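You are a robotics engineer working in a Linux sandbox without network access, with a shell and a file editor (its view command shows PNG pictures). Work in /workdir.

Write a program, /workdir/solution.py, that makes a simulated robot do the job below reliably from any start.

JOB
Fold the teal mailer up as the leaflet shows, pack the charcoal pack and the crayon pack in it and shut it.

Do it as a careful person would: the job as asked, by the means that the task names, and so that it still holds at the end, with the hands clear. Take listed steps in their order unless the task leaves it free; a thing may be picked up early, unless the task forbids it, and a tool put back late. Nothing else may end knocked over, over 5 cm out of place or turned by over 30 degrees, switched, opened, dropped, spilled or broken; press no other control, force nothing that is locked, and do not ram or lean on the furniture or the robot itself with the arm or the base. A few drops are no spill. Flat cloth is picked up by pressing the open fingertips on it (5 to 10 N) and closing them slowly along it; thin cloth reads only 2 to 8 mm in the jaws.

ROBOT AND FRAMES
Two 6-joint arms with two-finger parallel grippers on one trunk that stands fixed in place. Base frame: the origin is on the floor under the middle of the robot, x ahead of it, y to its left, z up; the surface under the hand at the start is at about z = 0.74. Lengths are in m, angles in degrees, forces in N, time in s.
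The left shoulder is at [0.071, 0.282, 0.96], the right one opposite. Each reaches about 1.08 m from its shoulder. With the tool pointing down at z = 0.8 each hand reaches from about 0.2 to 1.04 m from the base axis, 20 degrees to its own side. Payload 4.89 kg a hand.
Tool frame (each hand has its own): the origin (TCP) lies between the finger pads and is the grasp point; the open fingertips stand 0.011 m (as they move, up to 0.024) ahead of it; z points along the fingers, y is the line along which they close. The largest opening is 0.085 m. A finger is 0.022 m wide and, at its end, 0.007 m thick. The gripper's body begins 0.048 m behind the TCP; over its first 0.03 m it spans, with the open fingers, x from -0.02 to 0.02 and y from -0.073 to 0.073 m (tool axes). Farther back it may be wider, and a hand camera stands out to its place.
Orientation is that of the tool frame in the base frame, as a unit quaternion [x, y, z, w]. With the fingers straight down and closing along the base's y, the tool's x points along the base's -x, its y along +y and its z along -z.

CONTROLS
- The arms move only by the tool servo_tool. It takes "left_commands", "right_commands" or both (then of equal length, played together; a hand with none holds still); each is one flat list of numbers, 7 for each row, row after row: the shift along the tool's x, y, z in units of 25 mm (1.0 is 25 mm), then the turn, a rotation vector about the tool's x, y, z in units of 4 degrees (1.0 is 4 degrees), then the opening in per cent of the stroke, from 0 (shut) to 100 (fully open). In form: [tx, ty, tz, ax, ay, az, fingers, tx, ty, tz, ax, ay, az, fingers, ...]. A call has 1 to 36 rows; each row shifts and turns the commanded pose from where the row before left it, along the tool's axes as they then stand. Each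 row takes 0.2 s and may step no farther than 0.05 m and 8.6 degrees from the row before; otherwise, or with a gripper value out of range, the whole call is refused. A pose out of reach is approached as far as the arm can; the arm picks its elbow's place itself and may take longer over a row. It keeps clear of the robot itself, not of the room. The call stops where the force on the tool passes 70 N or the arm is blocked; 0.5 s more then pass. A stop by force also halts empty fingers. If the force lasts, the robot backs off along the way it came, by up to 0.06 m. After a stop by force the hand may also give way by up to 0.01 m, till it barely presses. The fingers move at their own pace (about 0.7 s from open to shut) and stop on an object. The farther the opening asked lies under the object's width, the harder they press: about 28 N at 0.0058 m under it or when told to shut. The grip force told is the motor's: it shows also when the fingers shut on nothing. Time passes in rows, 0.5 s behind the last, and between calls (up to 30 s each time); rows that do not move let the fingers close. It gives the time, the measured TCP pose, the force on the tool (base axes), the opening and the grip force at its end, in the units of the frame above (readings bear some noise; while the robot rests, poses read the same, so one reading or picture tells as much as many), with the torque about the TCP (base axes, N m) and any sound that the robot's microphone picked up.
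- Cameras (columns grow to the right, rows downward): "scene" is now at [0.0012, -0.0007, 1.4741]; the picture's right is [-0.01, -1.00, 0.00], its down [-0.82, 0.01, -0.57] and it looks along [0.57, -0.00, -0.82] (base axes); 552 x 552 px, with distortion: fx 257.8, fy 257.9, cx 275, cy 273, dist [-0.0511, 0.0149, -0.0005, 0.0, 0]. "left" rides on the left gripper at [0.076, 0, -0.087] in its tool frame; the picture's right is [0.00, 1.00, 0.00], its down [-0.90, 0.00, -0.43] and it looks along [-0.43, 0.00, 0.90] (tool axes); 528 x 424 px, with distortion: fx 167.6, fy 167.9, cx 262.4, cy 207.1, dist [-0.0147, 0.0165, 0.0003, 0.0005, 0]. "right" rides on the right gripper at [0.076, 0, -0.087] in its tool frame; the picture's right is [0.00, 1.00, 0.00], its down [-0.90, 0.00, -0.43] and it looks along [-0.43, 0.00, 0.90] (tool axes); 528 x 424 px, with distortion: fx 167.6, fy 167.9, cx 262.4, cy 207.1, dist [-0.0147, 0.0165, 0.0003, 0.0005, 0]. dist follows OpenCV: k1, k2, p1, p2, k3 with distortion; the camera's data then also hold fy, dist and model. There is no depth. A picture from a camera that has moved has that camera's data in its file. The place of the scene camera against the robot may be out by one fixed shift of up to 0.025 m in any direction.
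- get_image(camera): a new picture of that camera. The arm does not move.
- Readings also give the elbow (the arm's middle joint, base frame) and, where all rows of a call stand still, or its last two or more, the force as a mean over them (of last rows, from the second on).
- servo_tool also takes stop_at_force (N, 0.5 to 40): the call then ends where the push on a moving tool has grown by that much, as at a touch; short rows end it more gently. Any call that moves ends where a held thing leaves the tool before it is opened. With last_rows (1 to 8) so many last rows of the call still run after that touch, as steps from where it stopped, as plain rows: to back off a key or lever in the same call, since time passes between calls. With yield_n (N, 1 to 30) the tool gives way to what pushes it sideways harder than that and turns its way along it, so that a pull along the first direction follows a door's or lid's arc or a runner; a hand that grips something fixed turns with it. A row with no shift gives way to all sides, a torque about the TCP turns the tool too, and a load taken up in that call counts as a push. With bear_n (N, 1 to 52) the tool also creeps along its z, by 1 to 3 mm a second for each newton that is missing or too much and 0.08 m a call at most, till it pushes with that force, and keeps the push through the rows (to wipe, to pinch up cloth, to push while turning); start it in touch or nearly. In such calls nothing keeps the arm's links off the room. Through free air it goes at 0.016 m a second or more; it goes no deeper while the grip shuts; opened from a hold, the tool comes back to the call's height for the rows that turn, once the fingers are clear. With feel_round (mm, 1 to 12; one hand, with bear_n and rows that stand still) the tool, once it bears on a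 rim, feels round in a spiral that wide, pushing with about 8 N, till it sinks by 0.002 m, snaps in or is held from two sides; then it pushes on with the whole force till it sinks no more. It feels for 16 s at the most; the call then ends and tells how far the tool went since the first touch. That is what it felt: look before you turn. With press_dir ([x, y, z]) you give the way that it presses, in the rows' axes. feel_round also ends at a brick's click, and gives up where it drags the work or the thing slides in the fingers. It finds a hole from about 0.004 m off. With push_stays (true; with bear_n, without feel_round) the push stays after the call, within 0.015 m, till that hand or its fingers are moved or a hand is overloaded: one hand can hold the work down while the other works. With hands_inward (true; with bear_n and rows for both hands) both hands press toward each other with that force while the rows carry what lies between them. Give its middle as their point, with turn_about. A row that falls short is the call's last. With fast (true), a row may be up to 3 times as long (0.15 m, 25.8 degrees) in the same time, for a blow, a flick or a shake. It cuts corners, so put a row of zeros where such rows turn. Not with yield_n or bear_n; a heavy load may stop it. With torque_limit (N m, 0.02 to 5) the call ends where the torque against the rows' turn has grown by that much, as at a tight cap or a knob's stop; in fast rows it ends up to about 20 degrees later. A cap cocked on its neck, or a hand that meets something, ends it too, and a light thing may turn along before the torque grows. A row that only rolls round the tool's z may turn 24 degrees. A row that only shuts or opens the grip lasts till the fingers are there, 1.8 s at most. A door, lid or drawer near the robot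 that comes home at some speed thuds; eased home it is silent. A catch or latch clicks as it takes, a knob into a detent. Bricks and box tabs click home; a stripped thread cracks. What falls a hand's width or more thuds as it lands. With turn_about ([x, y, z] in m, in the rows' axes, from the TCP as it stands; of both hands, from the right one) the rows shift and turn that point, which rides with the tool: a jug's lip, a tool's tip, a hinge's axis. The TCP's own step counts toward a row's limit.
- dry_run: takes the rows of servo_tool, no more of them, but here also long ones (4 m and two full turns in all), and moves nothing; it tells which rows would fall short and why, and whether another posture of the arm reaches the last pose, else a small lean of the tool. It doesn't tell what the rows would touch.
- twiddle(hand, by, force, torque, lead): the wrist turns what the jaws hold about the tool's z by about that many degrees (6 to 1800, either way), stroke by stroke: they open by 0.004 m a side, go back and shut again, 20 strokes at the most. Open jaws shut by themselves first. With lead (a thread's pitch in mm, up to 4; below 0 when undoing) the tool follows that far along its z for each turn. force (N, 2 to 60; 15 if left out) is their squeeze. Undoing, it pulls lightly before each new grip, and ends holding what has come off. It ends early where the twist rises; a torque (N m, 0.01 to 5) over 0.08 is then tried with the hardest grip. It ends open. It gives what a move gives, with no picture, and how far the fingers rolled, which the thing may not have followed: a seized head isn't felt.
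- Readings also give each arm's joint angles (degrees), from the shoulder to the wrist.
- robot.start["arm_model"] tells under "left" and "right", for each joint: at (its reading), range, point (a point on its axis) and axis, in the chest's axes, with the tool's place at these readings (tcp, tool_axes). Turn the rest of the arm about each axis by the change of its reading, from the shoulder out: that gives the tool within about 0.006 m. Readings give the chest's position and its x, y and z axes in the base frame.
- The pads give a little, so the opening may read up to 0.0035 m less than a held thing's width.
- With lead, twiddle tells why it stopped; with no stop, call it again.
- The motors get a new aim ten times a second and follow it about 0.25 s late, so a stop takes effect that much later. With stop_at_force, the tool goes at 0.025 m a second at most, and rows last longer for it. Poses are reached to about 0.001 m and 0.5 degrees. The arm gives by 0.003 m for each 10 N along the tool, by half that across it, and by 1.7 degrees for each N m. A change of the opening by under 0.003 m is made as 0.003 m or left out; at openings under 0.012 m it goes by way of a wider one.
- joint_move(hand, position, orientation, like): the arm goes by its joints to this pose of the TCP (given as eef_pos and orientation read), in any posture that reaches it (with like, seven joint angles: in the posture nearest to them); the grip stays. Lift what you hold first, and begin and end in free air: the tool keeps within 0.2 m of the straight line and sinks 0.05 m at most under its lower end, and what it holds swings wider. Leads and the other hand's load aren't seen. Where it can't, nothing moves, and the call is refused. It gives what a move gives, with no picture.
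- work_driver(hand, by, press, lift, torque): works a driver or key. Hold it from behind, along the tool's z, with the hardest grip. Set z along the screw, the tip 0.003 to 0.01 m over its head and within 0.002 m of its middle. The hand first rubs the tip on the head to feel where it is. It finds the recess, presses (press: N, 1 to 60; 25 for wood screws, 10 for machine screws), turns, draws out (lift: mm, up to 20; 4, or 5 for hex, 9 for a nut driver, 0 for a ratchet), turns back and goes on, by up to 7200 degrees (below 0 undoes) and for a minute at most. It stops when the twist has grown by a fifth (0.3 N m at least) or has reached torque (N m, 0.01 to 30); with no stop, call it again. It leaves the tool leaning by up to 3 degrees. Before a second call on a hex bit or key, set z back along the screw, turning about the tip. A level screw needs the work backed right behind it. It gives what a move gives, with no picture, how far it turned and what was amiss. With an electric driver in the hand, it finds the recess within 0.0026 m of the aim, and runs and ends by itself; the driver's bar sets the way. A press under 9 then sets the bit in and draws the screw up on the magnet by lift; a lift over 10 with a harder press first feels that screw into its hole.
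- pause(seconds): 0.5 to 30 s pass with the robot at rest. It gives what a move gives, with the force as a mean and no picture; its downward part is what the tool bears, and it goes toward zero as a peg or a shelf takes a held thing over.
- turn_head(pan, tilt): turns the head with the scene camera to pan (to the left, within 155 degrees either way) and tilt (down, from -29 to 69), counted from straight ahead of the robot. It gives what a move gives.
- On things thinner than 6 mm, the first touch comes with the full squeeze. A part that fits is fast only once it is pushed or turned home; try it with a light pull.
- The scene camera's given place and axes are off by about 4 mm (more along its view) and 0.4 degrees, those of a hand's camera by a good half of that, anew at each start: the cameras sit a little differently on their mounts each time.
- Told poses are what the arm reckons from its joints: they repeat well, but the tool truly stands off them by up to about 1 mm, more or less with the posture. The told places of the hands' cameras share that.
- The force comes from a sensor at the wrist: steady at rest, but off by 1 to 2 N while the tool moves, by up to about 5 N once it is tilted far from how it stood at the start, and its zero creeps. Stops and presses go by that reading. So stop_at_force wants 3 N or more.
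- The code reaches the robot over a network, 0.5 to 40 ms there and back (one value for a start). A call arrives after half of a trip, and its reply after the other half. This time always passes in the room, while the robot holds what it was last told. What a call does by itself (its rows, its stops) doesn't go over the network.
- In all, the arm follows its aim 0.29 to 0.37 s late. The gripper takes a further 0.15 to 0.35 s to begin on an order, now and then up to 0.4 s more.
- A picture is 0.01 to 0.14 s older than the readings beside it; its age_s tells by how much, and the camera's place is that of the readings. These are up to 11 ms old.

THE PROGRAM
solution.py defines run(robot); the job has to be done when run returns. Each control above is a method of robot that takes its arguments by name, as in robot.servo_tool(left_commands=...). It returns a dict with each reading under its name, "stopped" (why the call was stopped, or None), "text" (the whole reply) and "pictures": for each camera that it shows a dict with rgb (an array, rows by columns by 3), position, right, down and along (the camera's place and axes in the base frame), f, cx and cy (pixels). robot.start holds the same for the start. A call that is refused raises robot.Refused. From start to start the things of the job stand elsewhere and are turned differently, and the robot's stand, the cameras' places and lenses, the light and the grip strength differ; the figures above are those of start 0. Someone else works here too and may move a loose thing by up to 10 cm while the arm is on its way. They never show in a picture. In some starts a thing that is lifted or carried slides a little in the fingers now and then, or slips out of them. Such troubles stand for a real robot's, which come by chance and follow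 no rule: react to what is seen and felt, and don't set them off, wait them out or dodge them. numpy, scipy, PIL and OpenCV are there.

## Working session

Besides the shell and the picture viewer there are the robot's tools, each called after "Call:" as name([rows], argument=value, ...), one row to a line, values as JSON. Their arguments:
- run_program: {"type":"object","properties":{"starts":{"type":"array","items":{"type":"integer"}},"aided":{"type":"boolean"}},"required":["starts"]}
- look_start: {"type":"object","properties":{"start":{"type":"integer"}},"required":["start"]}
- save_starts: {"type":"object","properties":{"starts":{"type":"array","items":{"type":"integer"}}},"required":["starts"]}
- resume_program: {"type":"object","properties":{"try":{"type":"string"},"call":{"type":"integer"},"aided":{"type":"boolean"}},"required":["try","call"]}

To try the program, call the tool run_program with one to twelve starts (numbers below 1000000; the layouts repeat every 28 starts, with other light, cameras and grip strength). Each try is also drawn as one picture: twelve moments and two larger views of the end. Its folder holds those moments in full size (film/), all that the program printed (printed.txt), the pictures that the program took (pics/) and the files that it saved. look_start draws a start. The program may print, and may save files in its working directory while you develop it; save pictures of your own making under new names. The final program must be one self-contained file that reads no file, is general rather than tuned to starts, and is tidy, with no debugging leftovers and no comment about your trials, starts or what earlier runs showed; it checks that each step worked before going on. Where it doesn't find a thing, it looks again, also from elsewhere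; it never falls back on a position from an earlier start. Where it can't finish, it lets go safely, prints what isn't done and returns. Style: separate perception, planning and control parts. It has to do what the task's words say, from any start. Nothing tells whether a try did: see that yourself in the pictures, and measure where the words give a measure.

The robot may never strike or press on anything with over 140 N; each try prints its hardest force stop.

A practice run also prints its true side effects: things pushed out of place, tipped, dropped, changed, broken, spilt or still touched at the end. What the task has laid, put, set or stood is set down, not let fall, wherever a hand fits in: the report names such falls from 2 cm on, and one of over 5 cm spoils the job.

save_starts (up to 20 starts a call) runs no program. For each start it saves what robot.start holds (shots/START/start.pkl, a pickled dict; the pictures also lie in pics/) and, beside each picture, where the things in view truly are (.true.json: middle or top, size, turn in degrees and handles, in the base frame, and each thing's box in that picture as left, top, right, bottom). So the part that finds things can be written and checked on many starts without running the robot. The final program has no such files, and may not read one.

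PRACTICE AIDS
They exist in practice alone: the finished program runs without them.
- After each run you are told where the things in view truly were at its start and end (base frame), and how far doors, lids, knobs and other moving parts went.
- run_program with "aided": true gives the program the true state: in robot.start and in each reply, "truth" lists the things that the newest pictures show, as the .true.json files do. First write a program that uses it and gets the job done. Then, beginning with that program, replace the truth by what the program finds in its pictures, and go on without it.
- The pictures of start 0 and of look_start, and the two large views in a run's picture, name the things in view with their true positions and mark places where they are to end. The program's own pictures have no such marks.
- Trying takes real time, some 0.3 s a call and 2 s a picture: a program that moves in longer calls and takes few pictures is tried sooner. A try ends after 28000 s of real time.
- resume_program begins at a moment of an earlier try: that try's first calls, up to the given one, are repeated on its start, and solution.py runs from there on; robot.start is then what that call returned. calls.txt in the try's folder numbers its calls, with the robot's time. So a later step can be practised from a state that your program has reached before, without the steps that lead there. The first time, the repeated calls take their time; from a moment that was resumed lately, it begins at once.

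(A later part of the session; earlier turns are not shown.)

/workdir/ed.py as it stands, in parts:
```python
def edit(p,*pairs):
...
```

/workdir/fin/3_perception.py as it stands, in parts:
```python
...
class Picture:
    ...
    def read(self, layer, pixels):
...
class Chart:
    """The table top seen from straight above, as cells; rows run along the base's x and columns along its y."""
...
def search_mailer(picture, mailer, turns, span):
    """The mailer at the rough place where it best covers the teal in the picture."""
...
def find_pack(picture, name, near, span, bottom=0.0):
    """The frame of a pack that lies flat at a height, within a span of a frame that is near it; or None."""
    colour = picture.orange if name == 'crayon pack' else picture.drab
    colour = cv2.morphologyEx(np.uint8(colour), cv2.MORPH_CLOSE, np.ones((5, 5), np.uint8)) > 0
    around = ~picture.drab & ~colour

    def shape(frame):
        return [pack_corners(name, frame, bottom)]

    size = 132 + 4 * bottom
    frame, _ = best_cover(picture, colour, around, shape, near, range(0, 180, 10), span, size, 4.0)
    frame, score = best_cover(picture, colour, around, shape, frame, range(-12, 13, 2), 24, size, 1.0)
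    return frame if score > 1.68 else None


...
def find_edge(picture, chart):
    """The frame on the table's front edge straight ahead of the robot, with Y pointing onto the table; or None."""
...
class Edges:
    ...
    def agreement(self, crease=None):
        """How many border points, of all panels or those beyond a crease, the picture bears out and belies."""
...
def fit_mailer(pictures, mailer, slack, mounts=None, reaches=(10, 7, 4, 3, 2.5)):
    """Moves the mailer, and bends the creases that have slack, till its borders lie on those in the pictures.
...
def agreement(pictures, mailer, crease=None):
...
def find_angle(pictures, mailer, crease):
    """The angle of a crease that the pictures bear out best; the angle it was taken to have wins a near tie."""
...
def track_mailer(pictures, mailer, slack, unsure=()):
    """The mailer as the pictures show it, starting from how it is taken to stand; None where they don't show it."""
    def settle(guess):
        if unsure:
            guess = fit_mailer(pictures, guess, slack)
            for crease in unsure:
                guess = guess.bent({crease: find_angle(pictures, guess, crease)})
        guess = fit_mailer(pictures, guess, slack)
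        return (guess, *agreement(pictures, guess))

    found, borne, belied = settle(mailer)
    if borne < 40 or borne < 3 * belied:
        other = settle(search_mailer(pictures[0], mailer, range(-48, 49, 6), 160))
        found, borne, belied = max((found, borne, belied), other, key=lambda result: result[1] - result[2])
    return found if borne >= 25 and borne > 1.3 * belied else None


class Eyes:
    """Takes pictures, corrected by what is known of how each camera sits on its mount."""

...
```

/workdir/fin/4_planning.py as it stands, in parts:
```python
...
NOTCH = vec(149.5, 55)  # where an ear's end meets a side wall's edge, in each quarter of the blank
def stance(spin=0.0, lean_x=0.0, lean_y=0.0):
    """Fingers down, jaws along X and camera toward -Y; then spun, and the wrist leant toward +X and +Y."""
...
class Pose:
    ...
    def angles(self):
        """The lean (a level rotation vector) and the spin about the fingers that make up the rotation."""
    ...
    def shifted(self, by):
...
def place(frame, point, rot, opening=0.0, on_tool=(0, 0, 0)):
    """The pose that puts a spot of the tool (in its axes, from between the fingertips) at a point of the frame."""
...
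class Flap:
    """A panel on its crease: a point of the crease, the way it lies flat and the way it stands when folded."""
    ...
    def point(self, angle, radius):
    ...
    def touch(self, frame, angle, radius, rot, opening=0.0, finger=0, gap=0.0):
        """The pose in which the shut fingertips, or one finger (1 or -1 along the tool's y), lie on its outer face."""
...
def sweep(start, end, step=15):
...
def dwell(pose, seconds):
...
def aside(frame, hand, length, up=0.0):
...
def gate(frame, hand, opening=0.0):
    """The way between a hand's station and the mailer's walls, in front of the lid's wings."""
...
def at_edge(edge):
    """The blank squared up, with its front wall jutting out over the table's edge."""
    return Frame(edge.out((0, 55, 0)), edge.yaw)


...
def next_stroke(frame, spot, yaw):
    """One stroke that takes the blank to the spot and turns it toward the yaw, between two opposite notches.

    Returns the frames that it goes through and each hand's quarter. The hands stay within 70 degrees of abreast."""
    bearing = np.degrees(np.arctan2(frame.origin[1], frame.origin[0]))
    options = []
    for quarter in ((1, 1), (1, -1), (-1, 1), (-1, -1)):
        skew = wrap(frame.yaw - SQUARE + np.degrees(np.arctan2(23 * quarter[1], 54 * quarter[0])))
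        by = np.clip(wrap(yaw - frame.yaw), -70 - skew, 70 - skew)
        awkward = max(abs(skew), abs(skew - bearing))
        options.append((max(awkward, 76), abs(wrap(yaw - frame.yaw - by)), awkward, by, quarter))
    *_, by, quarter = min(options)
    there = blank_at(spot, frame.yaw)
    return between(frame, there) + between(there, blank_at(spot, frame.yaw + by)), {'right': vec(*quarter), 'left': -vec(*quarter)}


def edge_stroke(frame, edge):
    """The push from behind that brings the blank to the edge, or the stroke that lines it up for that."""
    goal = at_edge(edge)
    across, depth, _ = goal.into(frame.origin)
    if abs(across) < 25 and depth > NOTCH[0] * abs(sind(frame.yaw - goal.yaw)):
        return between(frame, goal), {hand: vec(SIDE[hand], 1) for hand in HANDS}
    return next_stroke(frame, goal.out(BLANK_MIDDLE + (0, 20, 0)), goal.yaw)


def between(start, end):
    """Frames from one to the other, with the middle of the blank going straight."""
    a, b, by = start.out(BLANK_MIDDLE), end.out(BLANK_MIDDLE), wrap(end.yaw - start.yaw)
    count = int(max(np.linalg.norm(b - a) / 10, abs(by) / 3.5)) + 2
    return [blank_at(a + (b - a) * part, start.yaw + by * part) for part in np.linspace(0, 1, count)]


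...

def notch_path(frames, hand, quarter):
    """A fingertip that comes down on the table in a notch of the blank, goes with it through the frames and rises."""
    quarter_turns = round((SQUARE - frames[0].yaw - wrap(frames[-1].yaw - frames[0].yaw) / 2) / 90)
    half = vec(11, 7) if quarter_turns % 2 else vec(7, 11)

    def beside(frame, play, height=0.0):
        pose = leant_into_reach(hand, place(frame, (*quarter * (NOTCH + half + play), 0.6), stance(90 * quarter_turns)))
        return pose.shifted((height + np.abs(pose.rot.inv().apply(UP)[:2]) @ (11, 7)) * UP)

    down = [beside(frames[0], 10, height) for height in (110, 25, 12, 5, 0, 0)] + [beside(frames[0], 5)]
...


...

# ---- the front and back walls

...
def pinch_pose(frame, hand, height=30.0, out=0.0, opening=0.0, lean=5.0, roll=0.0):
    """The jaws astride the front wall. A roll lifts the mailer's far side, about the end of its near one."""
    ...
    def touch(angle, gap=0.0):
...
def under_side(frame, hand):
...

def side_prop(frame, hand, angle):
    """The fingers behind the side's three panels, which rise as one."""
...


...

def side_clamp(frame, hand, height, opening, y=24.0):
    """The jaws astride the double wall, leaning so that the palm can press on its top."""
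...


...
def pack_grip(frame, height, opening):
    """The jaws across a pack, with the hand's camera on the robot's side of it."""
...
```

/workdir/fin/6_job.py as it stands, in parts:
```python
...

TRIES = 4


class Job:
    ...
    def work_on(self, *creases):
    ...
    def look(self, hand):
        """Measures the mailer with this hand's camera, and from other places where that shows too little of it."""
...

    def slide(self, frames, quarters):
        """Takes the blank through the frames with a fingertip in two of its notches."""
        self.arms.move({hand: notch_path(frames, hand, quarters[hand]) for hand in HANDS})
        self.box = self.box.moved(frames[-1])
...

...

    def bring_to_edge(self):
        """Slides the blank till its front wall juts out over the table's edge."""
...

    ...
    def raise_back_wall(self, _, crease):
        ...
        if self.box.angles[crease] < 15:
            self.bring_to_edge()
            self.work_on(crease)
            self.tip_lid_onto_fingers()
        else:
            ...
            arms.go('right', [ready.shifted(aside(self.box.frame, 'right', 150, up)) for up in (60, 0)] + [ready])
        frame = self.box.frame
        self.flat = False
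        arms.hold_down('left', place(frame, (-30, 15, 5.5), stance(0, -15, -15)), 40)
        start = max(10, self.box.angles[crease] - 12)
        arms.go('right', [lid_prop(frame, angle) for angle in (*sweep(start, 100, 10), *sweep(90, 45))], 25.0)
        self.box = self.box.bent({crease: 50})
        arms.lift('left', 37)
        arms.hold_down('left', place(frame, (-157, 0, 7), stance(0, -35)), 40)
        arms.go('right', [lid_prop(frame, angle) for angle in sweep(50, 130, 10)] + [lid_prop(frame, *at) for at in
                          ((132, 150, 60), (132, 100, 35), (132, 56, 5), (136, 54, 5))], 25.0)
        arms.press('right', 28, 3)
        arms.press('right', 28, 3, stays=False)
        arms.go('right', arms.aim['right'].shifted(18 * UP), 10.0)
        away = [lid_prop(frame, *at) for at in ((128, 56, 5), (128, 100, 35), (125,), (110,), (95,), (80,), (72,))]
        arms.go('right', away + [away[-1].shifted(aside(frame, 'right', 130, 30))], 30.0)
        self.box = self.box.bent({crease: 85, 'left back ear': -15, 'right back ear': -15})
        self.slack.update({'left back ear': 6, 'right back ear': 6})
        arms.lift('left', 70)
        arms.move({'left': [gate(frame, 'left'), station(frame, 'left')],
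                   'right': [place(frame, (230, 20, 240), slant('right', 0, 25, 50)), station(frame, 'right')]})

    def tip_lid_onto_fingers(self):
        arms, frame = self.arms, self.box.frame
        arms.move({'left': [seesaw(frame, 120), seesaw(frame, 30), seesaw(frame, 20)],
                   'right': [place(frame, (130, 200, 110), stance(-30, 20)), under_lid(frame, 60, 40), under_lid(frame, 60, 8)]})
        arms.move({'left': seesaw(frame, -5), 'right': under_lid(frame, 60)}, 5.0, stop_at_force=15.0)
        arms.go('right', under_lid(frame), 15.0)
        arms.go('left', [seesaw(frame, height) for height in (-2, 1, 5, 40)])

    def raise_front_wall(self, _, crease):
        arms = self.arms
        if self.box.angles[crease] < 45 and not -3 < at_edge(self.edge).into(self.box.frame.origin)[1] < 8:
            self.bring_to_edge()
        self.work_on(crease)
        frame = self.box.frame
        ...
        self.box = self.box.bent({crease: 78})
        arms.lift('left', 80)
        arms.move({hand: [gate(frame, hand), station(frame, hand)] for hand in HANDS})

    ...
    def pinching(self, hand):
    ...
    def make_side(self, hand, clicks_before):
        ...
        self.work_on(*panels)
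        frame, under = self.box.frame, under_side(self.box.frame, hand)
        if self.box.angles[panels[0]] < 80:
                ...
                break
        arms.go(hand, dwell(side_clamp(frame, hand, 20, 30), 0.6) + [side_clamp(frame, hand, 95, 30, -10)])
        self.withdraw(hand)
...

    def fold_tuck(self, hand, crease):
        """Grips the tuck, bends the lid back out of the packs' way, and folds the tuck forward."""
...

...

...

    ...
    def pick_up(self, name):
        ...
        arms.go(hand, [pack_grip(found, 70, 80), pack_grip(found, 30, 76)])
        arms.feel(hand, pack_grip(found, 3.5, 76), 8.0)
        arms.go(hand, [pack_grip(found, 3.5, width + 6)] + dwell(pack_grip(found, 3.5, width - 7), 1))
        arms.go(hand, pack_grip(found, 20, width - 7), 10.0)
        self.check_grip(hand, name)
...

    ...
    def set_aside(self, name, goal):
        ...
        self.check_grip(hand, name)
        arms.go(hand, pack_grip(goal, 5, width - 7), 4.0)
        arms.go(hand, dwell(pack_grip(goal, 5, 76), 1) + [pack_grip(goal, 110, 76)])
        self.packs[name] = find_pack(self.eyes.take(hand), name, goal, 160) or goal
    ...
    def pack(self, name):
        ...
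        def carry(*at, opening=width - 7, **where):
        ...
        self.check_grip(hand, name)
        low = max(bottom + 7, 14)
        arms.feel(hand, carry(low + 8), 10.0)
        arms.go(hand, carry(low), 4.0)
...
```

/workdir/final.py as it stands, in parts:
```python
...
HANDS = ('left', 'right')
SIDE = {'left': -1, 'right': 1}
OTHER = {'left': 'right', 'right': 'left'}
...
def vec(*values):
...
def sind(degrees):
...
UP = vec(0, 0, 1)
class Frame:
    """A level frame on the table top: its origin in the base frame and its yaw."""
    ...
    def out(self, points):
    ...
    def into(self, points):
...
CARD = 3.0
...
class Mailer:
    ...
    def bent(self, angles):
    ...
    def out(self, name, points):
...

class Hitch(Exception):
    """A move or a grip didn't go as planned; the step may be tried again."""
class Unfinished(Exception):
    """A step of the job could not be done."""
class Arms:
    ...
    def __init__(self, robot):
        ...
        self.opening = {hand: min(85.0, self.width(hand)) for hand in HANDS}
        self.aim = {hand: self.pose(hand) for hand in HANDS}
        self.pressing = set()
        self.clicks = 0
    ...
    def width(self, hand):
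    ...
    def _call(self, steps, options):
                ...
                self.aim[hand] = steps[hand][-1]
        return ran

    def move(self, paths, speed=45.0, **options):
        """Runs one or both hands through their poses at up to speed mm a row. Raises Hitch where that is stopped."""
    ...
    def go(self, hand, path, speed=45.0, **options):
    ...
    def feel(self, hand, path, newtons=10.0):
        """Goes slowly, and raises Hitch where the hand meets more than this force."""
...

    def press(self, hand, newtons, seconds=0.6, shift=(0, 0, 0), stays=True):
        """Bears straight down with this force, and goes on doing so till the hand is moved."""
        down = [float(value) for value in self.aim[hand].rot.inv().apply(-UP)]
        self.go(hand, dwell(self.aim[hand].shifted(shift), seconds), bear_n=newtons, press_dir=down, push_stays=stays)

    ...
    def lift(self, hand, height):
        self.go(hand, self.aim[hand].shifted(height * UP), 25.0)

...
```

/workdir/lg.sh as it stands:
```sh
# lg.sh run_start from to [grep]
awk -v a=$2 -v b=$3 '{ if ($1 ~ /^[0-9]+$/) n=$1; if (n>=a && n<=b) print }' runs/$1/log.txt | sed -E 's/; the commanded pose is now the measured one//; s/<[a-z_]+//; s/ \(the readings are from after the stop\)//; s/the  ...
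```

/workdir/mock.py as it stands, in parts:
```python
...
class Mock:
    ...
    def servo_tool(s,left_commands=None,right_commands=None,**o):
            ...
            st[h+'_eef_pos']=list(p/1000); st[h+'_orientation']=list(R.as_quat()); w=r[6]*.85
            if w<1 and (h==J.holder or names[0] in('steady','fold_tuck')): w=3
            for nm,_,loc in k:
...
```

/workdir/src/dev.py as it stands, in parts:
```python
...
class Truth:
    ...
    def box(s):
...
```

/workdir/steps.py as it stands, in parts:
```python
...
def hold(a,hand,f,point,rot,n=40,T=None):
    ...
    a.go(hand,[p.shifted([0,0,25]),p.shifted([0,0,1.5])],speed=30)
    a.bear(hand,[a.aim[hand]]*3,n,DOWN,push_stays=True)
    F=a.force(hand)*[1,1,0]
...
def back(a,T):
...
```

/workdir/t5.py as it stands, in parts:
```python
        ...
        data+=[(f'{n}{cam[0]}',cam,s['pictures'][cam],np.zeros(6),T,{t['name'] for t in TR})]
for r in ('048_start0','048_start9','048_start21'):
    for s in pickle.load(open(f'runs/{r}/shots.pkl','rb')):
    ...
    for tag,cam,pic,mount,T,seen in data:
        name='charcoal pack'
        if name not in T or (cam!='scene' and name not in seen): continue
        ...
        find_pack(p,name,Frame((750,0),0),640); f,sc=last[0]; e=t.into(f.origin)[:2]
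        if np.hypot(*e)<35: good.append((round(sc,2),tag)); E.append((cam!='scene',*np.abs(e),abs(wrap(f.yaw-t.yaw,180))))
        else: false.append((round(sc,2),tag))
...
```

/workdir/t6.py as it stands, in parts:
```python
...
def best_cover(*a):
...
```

View /workdir/v/a.png

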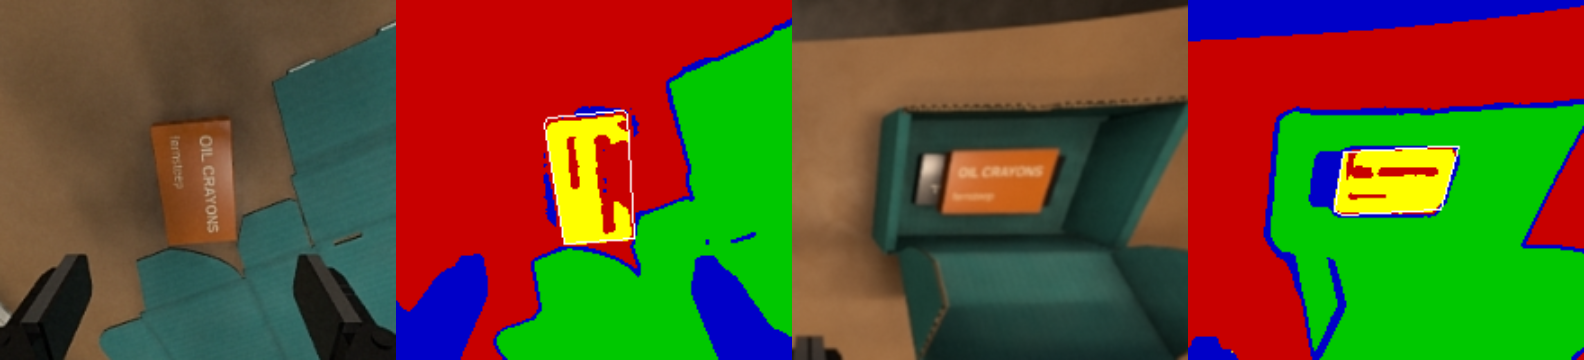

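```bash
cd /workdir
python3 - <<'E'
exec(open('ed.py').read())
edit('3_perception.py',
(("    colour = picture.orange if","    def shape(frame):\n        return [pack"),'''    colour, least = (picture.orange, 1.42) if name == 'crayon pack' else (picture.drab, 1.68)
    colour = cv2.morphologyEx(np.uint8(colour), cv2.MORPH_CLOSE, np.ones((5, 5), np.uint8)) > 0

'''),
("best_cover(picture, colour, around, shape, near,","best_cover(picture, colour, ~colour, shape, near,"),
("best_cover(picture, colour, around, shape, frame,","best_cover(picture, colour, ~colour, shape, frame,"),
("score > 1.68 ","score > least "),
(("    def settle(guess):","def find_edge_none") if 0 else ("    def settle(guess):","    return found if borne"),'''    def settle(guess):
        if unsure:
            guess = fit_mailer(pictures, guess, slack)
            for crease in unsure:
                guess = guess.bent({crease: find_angle(pictures, guess, crease)})
        guess = fit_mailer(pictures, guess, slack)
        return (guess, *agreement(pictures, guess))

    def merit(result):
        return result[1] - result[2]

    guesses = [mailer] + [mailer.bent(dict.fromkeys(unsure, angle)) for angle in (0, 48) if len(unsure) > 2]
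    found, borne, belied = max(map(settle, guesses), key=merit)
    if borne < 40 or borne < 3 * belied:
        other = settle(search_mailer(pictures[0], found, range(-48, 49, 6), 160))
        found, borne, belied = max((found, borne, belied), other, key=merit)
'''))
edit('4_planning.py',
("edge.out((0, 55, 0)), edge.yaw)","edge.out((0, 57, 0)), edge.yaw)"),
("Returns the frames that it goes through and each hand's quarter.","Returns the frames that it goes through and each hand's notch."),
("{'right': vec(*quarter), 'left': -vec(*quarter)}","{h: SIDE[h] * NOTCH * quarter for h in HANDS}"),
(("def edge_stroke(","def between("),'''def off_the_edge(frame, edge):
    """How far the blank lies behind its place at the edge, and by how much its skew adds to that on either side."""
    return at_edge(edge).into(frame.origin)[1], 205 * abs(sind(frame.yaw - edge.yaw))


def edge_stroke(frame, edge):
    """A push on both side walls' edges: from behind to the table's edge or, where the blank is past that, back."""
    depth, skew = off_the_edge(frame, edge)
    behind = depth > skew - 2
    goal = at_edge(edge).out((edge.into(frame.origin)[0], 0 if behind else max(depth, 0) + skew + 12, 0))
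    return between(frame, Frame(goal, edge.yaw)), {hand: vec(SIDE[hand] * 198, 50 if behind else -50) for hand in HANDS}


'''),
('''def notch_path(frames, hand, quarter):
    """A fingertip that comes down on the table in a notch of the blank, goes with it through the frames and rises."""''',
'''def stroke_path(frames, hand, point):
    """A fingertip that comes down beside a point of the blank's rim, goes with it through the frames and rises."""'''),
("(*quarter * (NOTCH + half + play), 0.6)","(*point + np.sign(point) * (half + play), 0.6)"),
(("def side_prop(","def side_clamp("),'''def side_touch(frame, hand, outer, inner, gap=0.0):
    """A finger on the inner wall's outer face, with the outer wall at one angle and the inner one pointing at another."""
    s = SIDE[hand]
    side = Flap((s * 103.3, np.interp(inner, [90, 100], [-10, 0]), CARD / 2), (s, 0, 0), UP)
    wall = Flap(side.point(outer, 63) + side.point((outer + inner) / 2, 6.7) - side.crease, (s, 0, 0), UP)
    radius = np.interp(inner, [90, 100, 190, 205, 230], [46, 52, 44, 48, 60])
    lean = np.interp(inner, [30, 100, 170], [45, 15, 0])
    opening = np.interp(inner, [115, 150, 170, 190, 205, 218, 230], [0, 45, 65, 70, 63, 61, 53])
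    return wall.touch(frame, inner, radius, stance(0, s * lean), opening, s, gap)


def side_paths(frame, hand, outer, inner):
    """From these angles on: the outer wall pushed up; the inner one rolled over and down till the jaws close on both.

    The fingers go low before they close, or they would drag the inner wall's tabs into the floor."""
    bend = inner - outer
    rise = [side_touch(frame, hand, angle, angle + bend) for angle in (*sweep(outer, 90), 90)]
    roll = [side_touch(frame, hand, 90, angle) for angle in sweep(min(100 + bend, 230), 230, 16)]
    for inside, outside, height in ((64, 108, 12), (76, 106, 12), (84, 105, 13), (92, 105, 14), (92, 105, 14)):
        roll.append(place(frame, (SIDE[hand] * (inside + outside) / 2, 0, height), stance(), outside - inside))
    return rise, [pose for pose in roll for _ in range(2)]


'''))
edit('5_control.py',
(("        self.aim = {hand: self.pose(hand) for hand in HANDS}\n        for hand in steps:","        return ran"),'''        self.pressing = self.pressing | set(steps) if 'bear_n' in options else self.pressing - set(steps)
        for hand in HANDS:
            pose, force = self.pose(hand), self.force(hand)
            if hand in self.pressing:
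                pose = pose.shifted(-GIVE * force[2] * UP)
            elif hand in steps and not stopped:
                lag = np.linalg.norm(pose.tip - steps[hand][-1].tip)
                pose = steps[hand][-1] if lag < 2.5 + 1.2 * GIVE * np.linalg.norm(force) else pose
            self.aim[hand] = pose
'''),
("class Hitch(Exception):","GIVE = 0.37  # how far an arm gives for each newton that it presses down with\n\n\nclass Hitch(Exception):"),
("self.go(hand, self.aim[hand].shifted(height * UP), 25.0)","self.go(hand, self.pose(hand).shifted(height * UP), 25.0)"),
("    def press(self, hand, newtons, seconds=0.6, shift=(0, 0, 0), stays=True):","    def press(self, hand, newtons, seconds=0.6, shift=(0, 0, 0)):"),
("push_stays=stays","push_stays=True"))
edit('6_job.py',
("def slide(self, frames, quarters):\n        \"\"\"Takes the blank through the frames with a fingertip in two of its notches.\"\"\"","def slide(self, frames, points):\n        \"\"\"Takes the blank through the frames, with each hand's fingertips at a point of its rim.\"\"\""),
("notch_path(frames, hand, quarters[hand])","stroke_path(frames, hand, points[hand])"),
(("    def bring_to_edge(","    # ---- the front and back"),'''    def bring_to_edge(self, within):
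        """Slides the blank till its front wall juts out over the table's edge."""
        for _ in range(TRIES):
            picture = self.look('right')
            self.edge = find_edge(picture, Chart(self.edge.origin, (90, 360), 2.0)) or self.edge
            depth, skew = off_the_edge(self.box.frame, self.edge)
            if self.flat and (skew > 50 or abs(self.box.frame.origin[1]) > 60):
                self.slide(*next_stroke(self.box.frame, self.spot, self.edge.yaw))
            elif max(abs(depth), skew) > within:
                self.slide(*edge_stroke(self.box.frame, self.edge))
            else:
                return
        raise Unfinished('the blank does not come to the edge')

'''),
("            self.bring_to_edge()\n            self.work_on(crease)\n            self.tip","            self.bring_to_edge(4)\n            self.work_on(crease)\n            self.tip"),
("""        if self.box.angles[crease] < 45 and not -3 < at_edge(self.edge).into(self.box.frame.origin)[1] < 8:
            self.bring_to_edge()
""","""        if self.box.angles[crease] < 45:
            self.bring_to_edge(22)
"""),
("arms.lift('left', 37)","arms.lift('left', 20)"),
("""        arms.press('right', 28, 3)
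        arms.press('right', 28, 3, stays=False)
        arms.go('right', arms.aim['right'].shifted(18 * UP), 10.0)
""","""        arms.press('right', 28, 6.6)
        arms.lift('right', 7)
"""),
("arms.lift('left', 70)","arms.lift('left', 57)"),("arms.lift('left', 80)","arms.lift('left', 63)"),
(("        frame, under = self.box.frame, under_side","        arms.go(hand, dwell(side_clamp(frame, hand, 20, 30), 0.6)"),'''        frame = self.box.frame
        outer, _, inner = np.cumsum([self.box.angles[panel] for panel in panels])
        if outer < 15:
            self.reach_under_side(hand)
            outer, inner = 12, 12
        elif inner < 235:
            ready = side_touch(frame, hand, outer, inner, 12)
            arms.go(hand, [gate(frame, hand), ready.shifted(aside(frame, hand, 45, 40)), ready])
        if inner < 235:
            rise, roll = side_paths(frame, hand, outer, inner)
            arms.go(hand, rise, 15.0)
            arms.go(hand, roll, 8.0)
            if arms.width(hand) > 19:
                raise Hitch('the inner wall does not come down')
            arms.go(hand, side_clamp(frame, hand, 24, 16))
        else:
            astride = [side_clamp(frame, hand, *at).shifted(aside(frame, hand, -10)) for at in ((95, 50, -10), (24, 50))]
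            arms.go(hand, [gate(frame, hand, 40), astride[0]])
            arms.feel(hand, astride[1])
        for _ in range(2):
            arms.go(hand, dwell(side_clamp(frame, hand, 22, 8), 1) + [side_clamp(frame, hand, 15, 8)])
            if not 8.8 < arms.width(hand) < 13:
                raise Hitch('the jaws are not on the double wall')
            self.box = self.box.bent(dict.fromkeys(panels, 89.5))
            arms.press(hand, 50, 2.4)
            arms.go(hand, dwell(side_clamp(frame, hand, 17, 8), 0.4) + dwell(side_clamp(frame, hand, 20, 16), 0.6), 10.0)
            if arms.clicks >= clicks_before + 2:
                break
'''),
("    def fold_tuck(",'''    def reach_under_side(self, hand):
        """The holding hand tips the mailer, so that the other one's fingers get under the flat side."""
        arms, frame, other = self.arms, self.box.frame, OTHER[hand]
        under = under_side(frame, hand)
        arms.move({other: [pinch_pose(frame, other, 31), pinch_pose(frame, other, 32, roll=5.5)],
                   hand: [under.shifted(aside(frame, hand, 50, 60)), under.shifted(aside(frame, hand, 45, 5))]}, 25.0)
        arms.go(hand, under, 15.0)
        arms.move({other: pinch_pose(frame, other), hand: side_touch(frame, hand, 12, 12)}, 10.0)
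        arms.press(other, 10)
        if not self.pinching(other):
            raise Hitch('the mailer has slid in the jaws')

    def fold_tuck('''),
("""        arms.feel(hand, pack_grip(found, 3.5, 76), 8.0)
        arms.go(hand, [pack_grip(found, 3.5, width + 6)] + dwell(pack_grip(found, 3.5, width - 7), 1))
""","""        arms.feel(hand, pack_grip(found, GRIP_HEIGHT, 76), 8.0)
        arms.go(hand, [pack_grip(found, GRIP_HEIGHT, width + 6)] + dwell(pack_grip(found, GRIP_HEIGHT, width - 7), 1))
"""),
("pack_grip(goal, 5, width - 7), 4.0)","pack_grip(goal, GRIP_HEIGHT + 1, width - 7), 4.0)"),
("dwell(pack_grip(goal, 5, 76), 1)","dwell(pack_grip(goal, GRIP_HEIGHT + 1, 76), 1)"),
("low = max(bottom + 7, 14)","low = bottom + GRIP_HEIGHT + 1.5"),
("carry(low + 8), 10.0)","carry(max(low + 8, 24)), 10.0)"),
("TRIES = 4\n","TRIES = 4\nGRIP_HEIGHT = 5.5  # of the fingertips, above the underside of a pack that they hold\n"),
)
E
sed -i "s/name='charcoal pack'/name=sys.argv[2]+' pack'/" t5.py; sed -i "s/('048_start0','048_start9','048_start21')/('048_start0','048_start9','048_start21','050_start24','050_start15')/; s/np.hypot(\*e)<35/np.hypot(*e)<45/" t5.py
bash mk.sh; sed -i 's/            if w<1 and/            if 7.9<w<8.1 and "make_side" in names: st["heard"]="click, click"; w=10\n            if w<1 and/' mock.py; python3 mock.py 0 15 & python3 t5.py "[None]" crayon; wait; python3 - <<'E'
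exec(open('/workdir/final.py').read()); np.set_printoptions(precision=1,suppress=True)
f=Frame((0,0),0)
for o,i in ((12,12),(48,143)):
  a,b=side_paths(f,'right',o,i); print([(round(f.into(p.tip)[0]-p.opening/2),round(f.into(p.tip)[0]+p.opening/2),round(f.into(p.tip)[2])) for p in a+b[::2]])
E
```

```text
start 0 The mailer is folded, packed and shut.
  calls 250 time 497 far: {}
start 15 The mailer is folded, packed and shut.
  calls 256 time 518 far: {'tip_lid_onto_fingers:2r': 852, 'tip_lid_onto_fingers:4r': 853, 'tip_lid_onto_fingers:5r': 846}
None 125 good [(1.1, '9r'), (1.16, '0r'), (1.2, '28r'), (1.4, '30l'), (1.41, '15r'), (1.43, '23l'), (1.44, '17l')] med 1.88 
 false [(1.51, '6s'), (1.15, '10r'), (1.07, '8l'), (1.06, '22l'), (1.06, '1l')] hand err [3.9 3.3 5.1] [29.9 18.4 86. ]
[(220, 220, 19), (213, 213, 44), (200, 200, 67), (183, 183, 86), (162, 162, 102), (137, 137, 112), (111, 111, 116), (111, 111, 116), (102, 102, 122), (88, 88, 118), (76, 94, 110), (67, 103, 100), (61, 113, 89), (58, 123, 78), (58, 127, 66), (56, 121, 54), (56, 117, 40), (59, 112, 24), (64, 108, 12), (76, 106, 12), (84, 105, 13), (92, 105, 14), (92, 105, 14)]
[(112, 148, 84), (92, 144, 83), (74, 139, 77), (57, 126, 67), (57, 126, 67), (57, 125, 59), (56, 119, 49), (56, 117, 37), (59, 112, 24), (64, 108, 12), (76, 106, 12), (84, 105, 13), (92, 105, 14), (92, 105, 14)]
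```

```bash
cd /workdir && wc -l fin/*.py && cat mk.sh
```

```text
   18 fin/0_head.py
   47 fin/1_geometry.py
  115 fin/2_model.py
  268 fin/3_perception.py
  413 fin/4_planning.py
  115 fin/5_control.py
  496 fin/6_job.py
   78 fin/dev.py
 1550 total
cd /workdir; cat fin/[0-6]_*.py > final.py; cp final.py solution.py
if [ "$1" != final ]; then cat fin/dev.py exp.py >> solution.py; fi; python3 -m py_compile solution.py
```

```bash
cd /workdir && cat fin/0_head.py fin/1_geometry.py fin/2_model.py
```

```text
"""Folds a die-cut mailer, packs the charcoal pack and the crayon pack in it, and shuts it.

Lengths are in mm and angles in degrees. The mailer's frame lies on the table under the middle of its
floor, with X toward its right wall, Y toward its lid and Z up. A crease reads 0 when the card lies flat
and 90 when it is folded.
"""
import re

import cv2
import numpy as np
from scipy.spatial.transform import Rotation as Rot

HANDS = ('left', 'right')
SIDE = {'left': -1, 'right': 1}
OTHER = {'left': 'right', 'right': 'left'}
TABLE_TOP = 740.0
SQUARE = -90.0  # the yaw of a mailer whose front wall faces the robot


# ================================================================= geometry

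def vec(*values):
    return np.array(values, float)


def unit(vectors):
    return vectors / np.linalg.norm(vectors, axis=-1, keepdims=True)


def turn(axis, degrees):
    return Rot.from_euler(axis, degrees, degrees=True)


def sind(degrees):
    return np.sin(np.radians(degrees))


def cosd(degrees):
    return np.cos(np.radians(degrees))


def wrap(degrees, period=360):
    return (degrees + period / 2) % period - period / 2


UP = vec(0, 0, 1)


class Frame:
    """A level frame on the table top: its origin in the base frame and its yaw."""

    def __init__(self, origin, yaw):
        self.origin, self.yaw = vec(origin[0], origin[1], TABLE_TOP), float(yaw)
        self.rot = turn('z', self.yaw)

    def out(self, points):
        return self.rot.apply(points) + self.origin

    def into(self, points):
        return self.rot.inv().apply(np.asarray(points, float) - self.origin)

    def gap(self, other, radius=100):
        """Roughly the farthest that a point within the radius lies from its place in the other frame."""
        return np.linalg.norm(self.origin - other.origin) + radius * np.radians(abs(wrap(self.yaw - other.yaw)))


# ========================================================== the things' shapes

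CARD = 3.0
PACKS = {'charcoal pack': vec(130, 45, 17), 'crayon pack': vec(90, 52, 17)}


class Panel:
    """A convex panel of the flat blank, hung on its parent by the crease between its first two corners."""

    def __init__(self, parent, outline):
        self.parent = parent
        self.outline = np.array(outline, float)
        along = unit(np.roll(self.outline, -1, 0) - self.outline)
        self.outward = np.c_[along[:, 1], -along[:, 0]]
        self.outward *= np.sign((self.outline[0] - self.outline.mean(0)) @ self.outward[0])
        self.hinge = vec(*self.outline[0], CARD / 2)
        self.axis = np.cross(vec(*-self.outward[0], 0), UP)

    def finish(self, children):
        """Tells the creases from the cut edges, and lays out the bounding planes and points along the edges."""
        ends = np.roll(self.outline, -1, 0)
        hinges = [child.outline[:2] for child in children] + ([self.outline[:2]] if self.parent else [])
        crease = np.array([any(np.abs((hinge - corner) @ normal).max() < 0.1 for hinge in hinges)
                           for corner, normal in zip(self.outline, self.outward)])
        bend = 1.0 * crease
        self.normals = np.vstack([np.c_[self.outward, np.zeros(len(ends))], UP, -UP])
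        self.limits = np.r_[(self.outline * self.outward).sum(1) + bend, CARD, 0]
        self.teal = np.r_[crease, True, True]
        rim = []
        for a, b, shift in zip(self.outline, ends, self.outward * bend[:, None]):
            count = int(np.linalg.norm(b - a) / 8)
            rim += [(*(a + (b - a) * (k + 1) / (count + 1) + shift), z, *unit(b - a), 0)
                    for k in range(count) for z in (0, CARD)]
        self.rim, self.tangents = np.hsplit(np.array(rim), 2)


def mailer_panels():
    def both_ways(half):
        return [(-half[0][0], half[0][1])] + half + [(-x, y) for x, y in half[:0:-1]]

    panels = {
        'floor': Panel(None, both_ways([(103.3, -54), (103.3, 54)])),
        'front wall': Panel('floor', both_ways([(100, -54), (100, -117)])),
        'back wall': Panel('floor', both_ways([(100, 54), (100, 117)])),
        'lid': Panel('back wall', both_ways([(92, 117), (92, 221.6)])),
        'tuck': Panel('lid', both_ways([(87.5, 221.6), (87.5, 258), (81, 272), (68, 277.6)])),
    }
    ear = [(100, 58), (100, 115), (125, 113), (149.5, 98.5), (149.5, 58)]
    for hand in HANDS:
        for name, parent, outline in (
                ('front ear', 'front wall', [(x, -y) for x, y in ear]),
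                ('back ear', 'back wall', ear),
                ('outer wall', 'floor', [(103.3, -55), (103.3, 55), (166.3, 55), (166.3, -55)]),
                ('wall top', f'{hand} outer wall', [(166.3, -53), (166.3, 53), (173, 53), (173, -53)]),
                ('inner wall', f'{hand} wall top', [(173, -51), (173, 51), (234, 49), (234, -49)]),
                ('wing', 'lid', [(92, 118), (92, 215), (145.4, 195), (145.4, 164), (133, 144.5), (115, 128.5)])):
            panels[f'{hand} {name}'] = Panel(parent, [(SIDE[hand] * x, y) for x, y in outline])
    for name, panel in panels.items():
        panel.finish([child for child in panels.values() if child.parent == name])
    return panels


PANELS = mailer_panels()
BLANK_MIDDLE, BLANK_RADIUS = vec(0, 55, 0), 260.0  # the circle round the flat blank


class Mailer:
    """The mailer as it is taken to stand: its frame and the angle of each crease."""

    def __init__(self, frame, angles=()):
        self.frame = frame
        self.angles = {**dict.fromkeys(PANELS, 0.0), **dict(angles)}
        self.placed = {None: (frame.rot.as_matrix(), frame.origin)}
        for name, panel in PANELS.items():
            rot, shift = self.placed[panel.parent]
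            fold = cv2.Rodrigues(panel.axis * np.radians(self.angles[name]))[0]
            self.placed[name] = rot @ fold, shift + rot @ (panel.hinge - fold @ panel.hinge)

    def bent(self, angles):
        return Mailer(self.frame, {**self.angles, **angles})

    def moved(self, frame):
        return Mailer(frame, self.angles)

    def out(self, name, points):
        rot, shift = self.placed[name]
        return points @ rot.T + shift

    def faces(self):
        return [self.out(name, np.c_[p.outline, np.full(len(p.outline), CARD / 2)]) for name, p in PANELS.items()]

    def cast(self, eye, targets):
        """For each ray from the eye: the number of the first panel that it meets (or -1), and whether on teal."""
        nearest, met, teal = np.full(len(targets), np.inf), np.full(len(targets), -1), np.zeros(len(targets), bool)
        for number, (name, panel) in enumerate(PANELS.items()):
            rot, shift = self.placed[name]
            normals = panel.normals @ rot.T
            closing = normals @ (targets - eye).T + 1e-9
            depth = (panel.limits - normals @ (eye - shift))[:, None] / closing
            entries = np.where(closing < 0, depth, -np.inf)
            entry = entries.max(0)
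            first = (entry > 0) & (entry < np.minimum(nearest, np.where(closing > 0, depth, np.inf).min(0)))
            nearest[first], met[first], teal[first] = entry[first], number, panel.teal[entries[:, first].argmax(0)]
        return met, teal


def hangs_on(name, crease):
    return name is not None and (name == crease or hangs_on(PANELS[name].parent, crease))


def pack_corners(name, frame, bottom=0.0):
    corners = np.array([(x, y, z) for x in (-0.5, 0.5) for y in (-0.5, 0.5) for z in (0, 1)])
    return frame.out(corners * PACKS[name] + bottom * UP)
```

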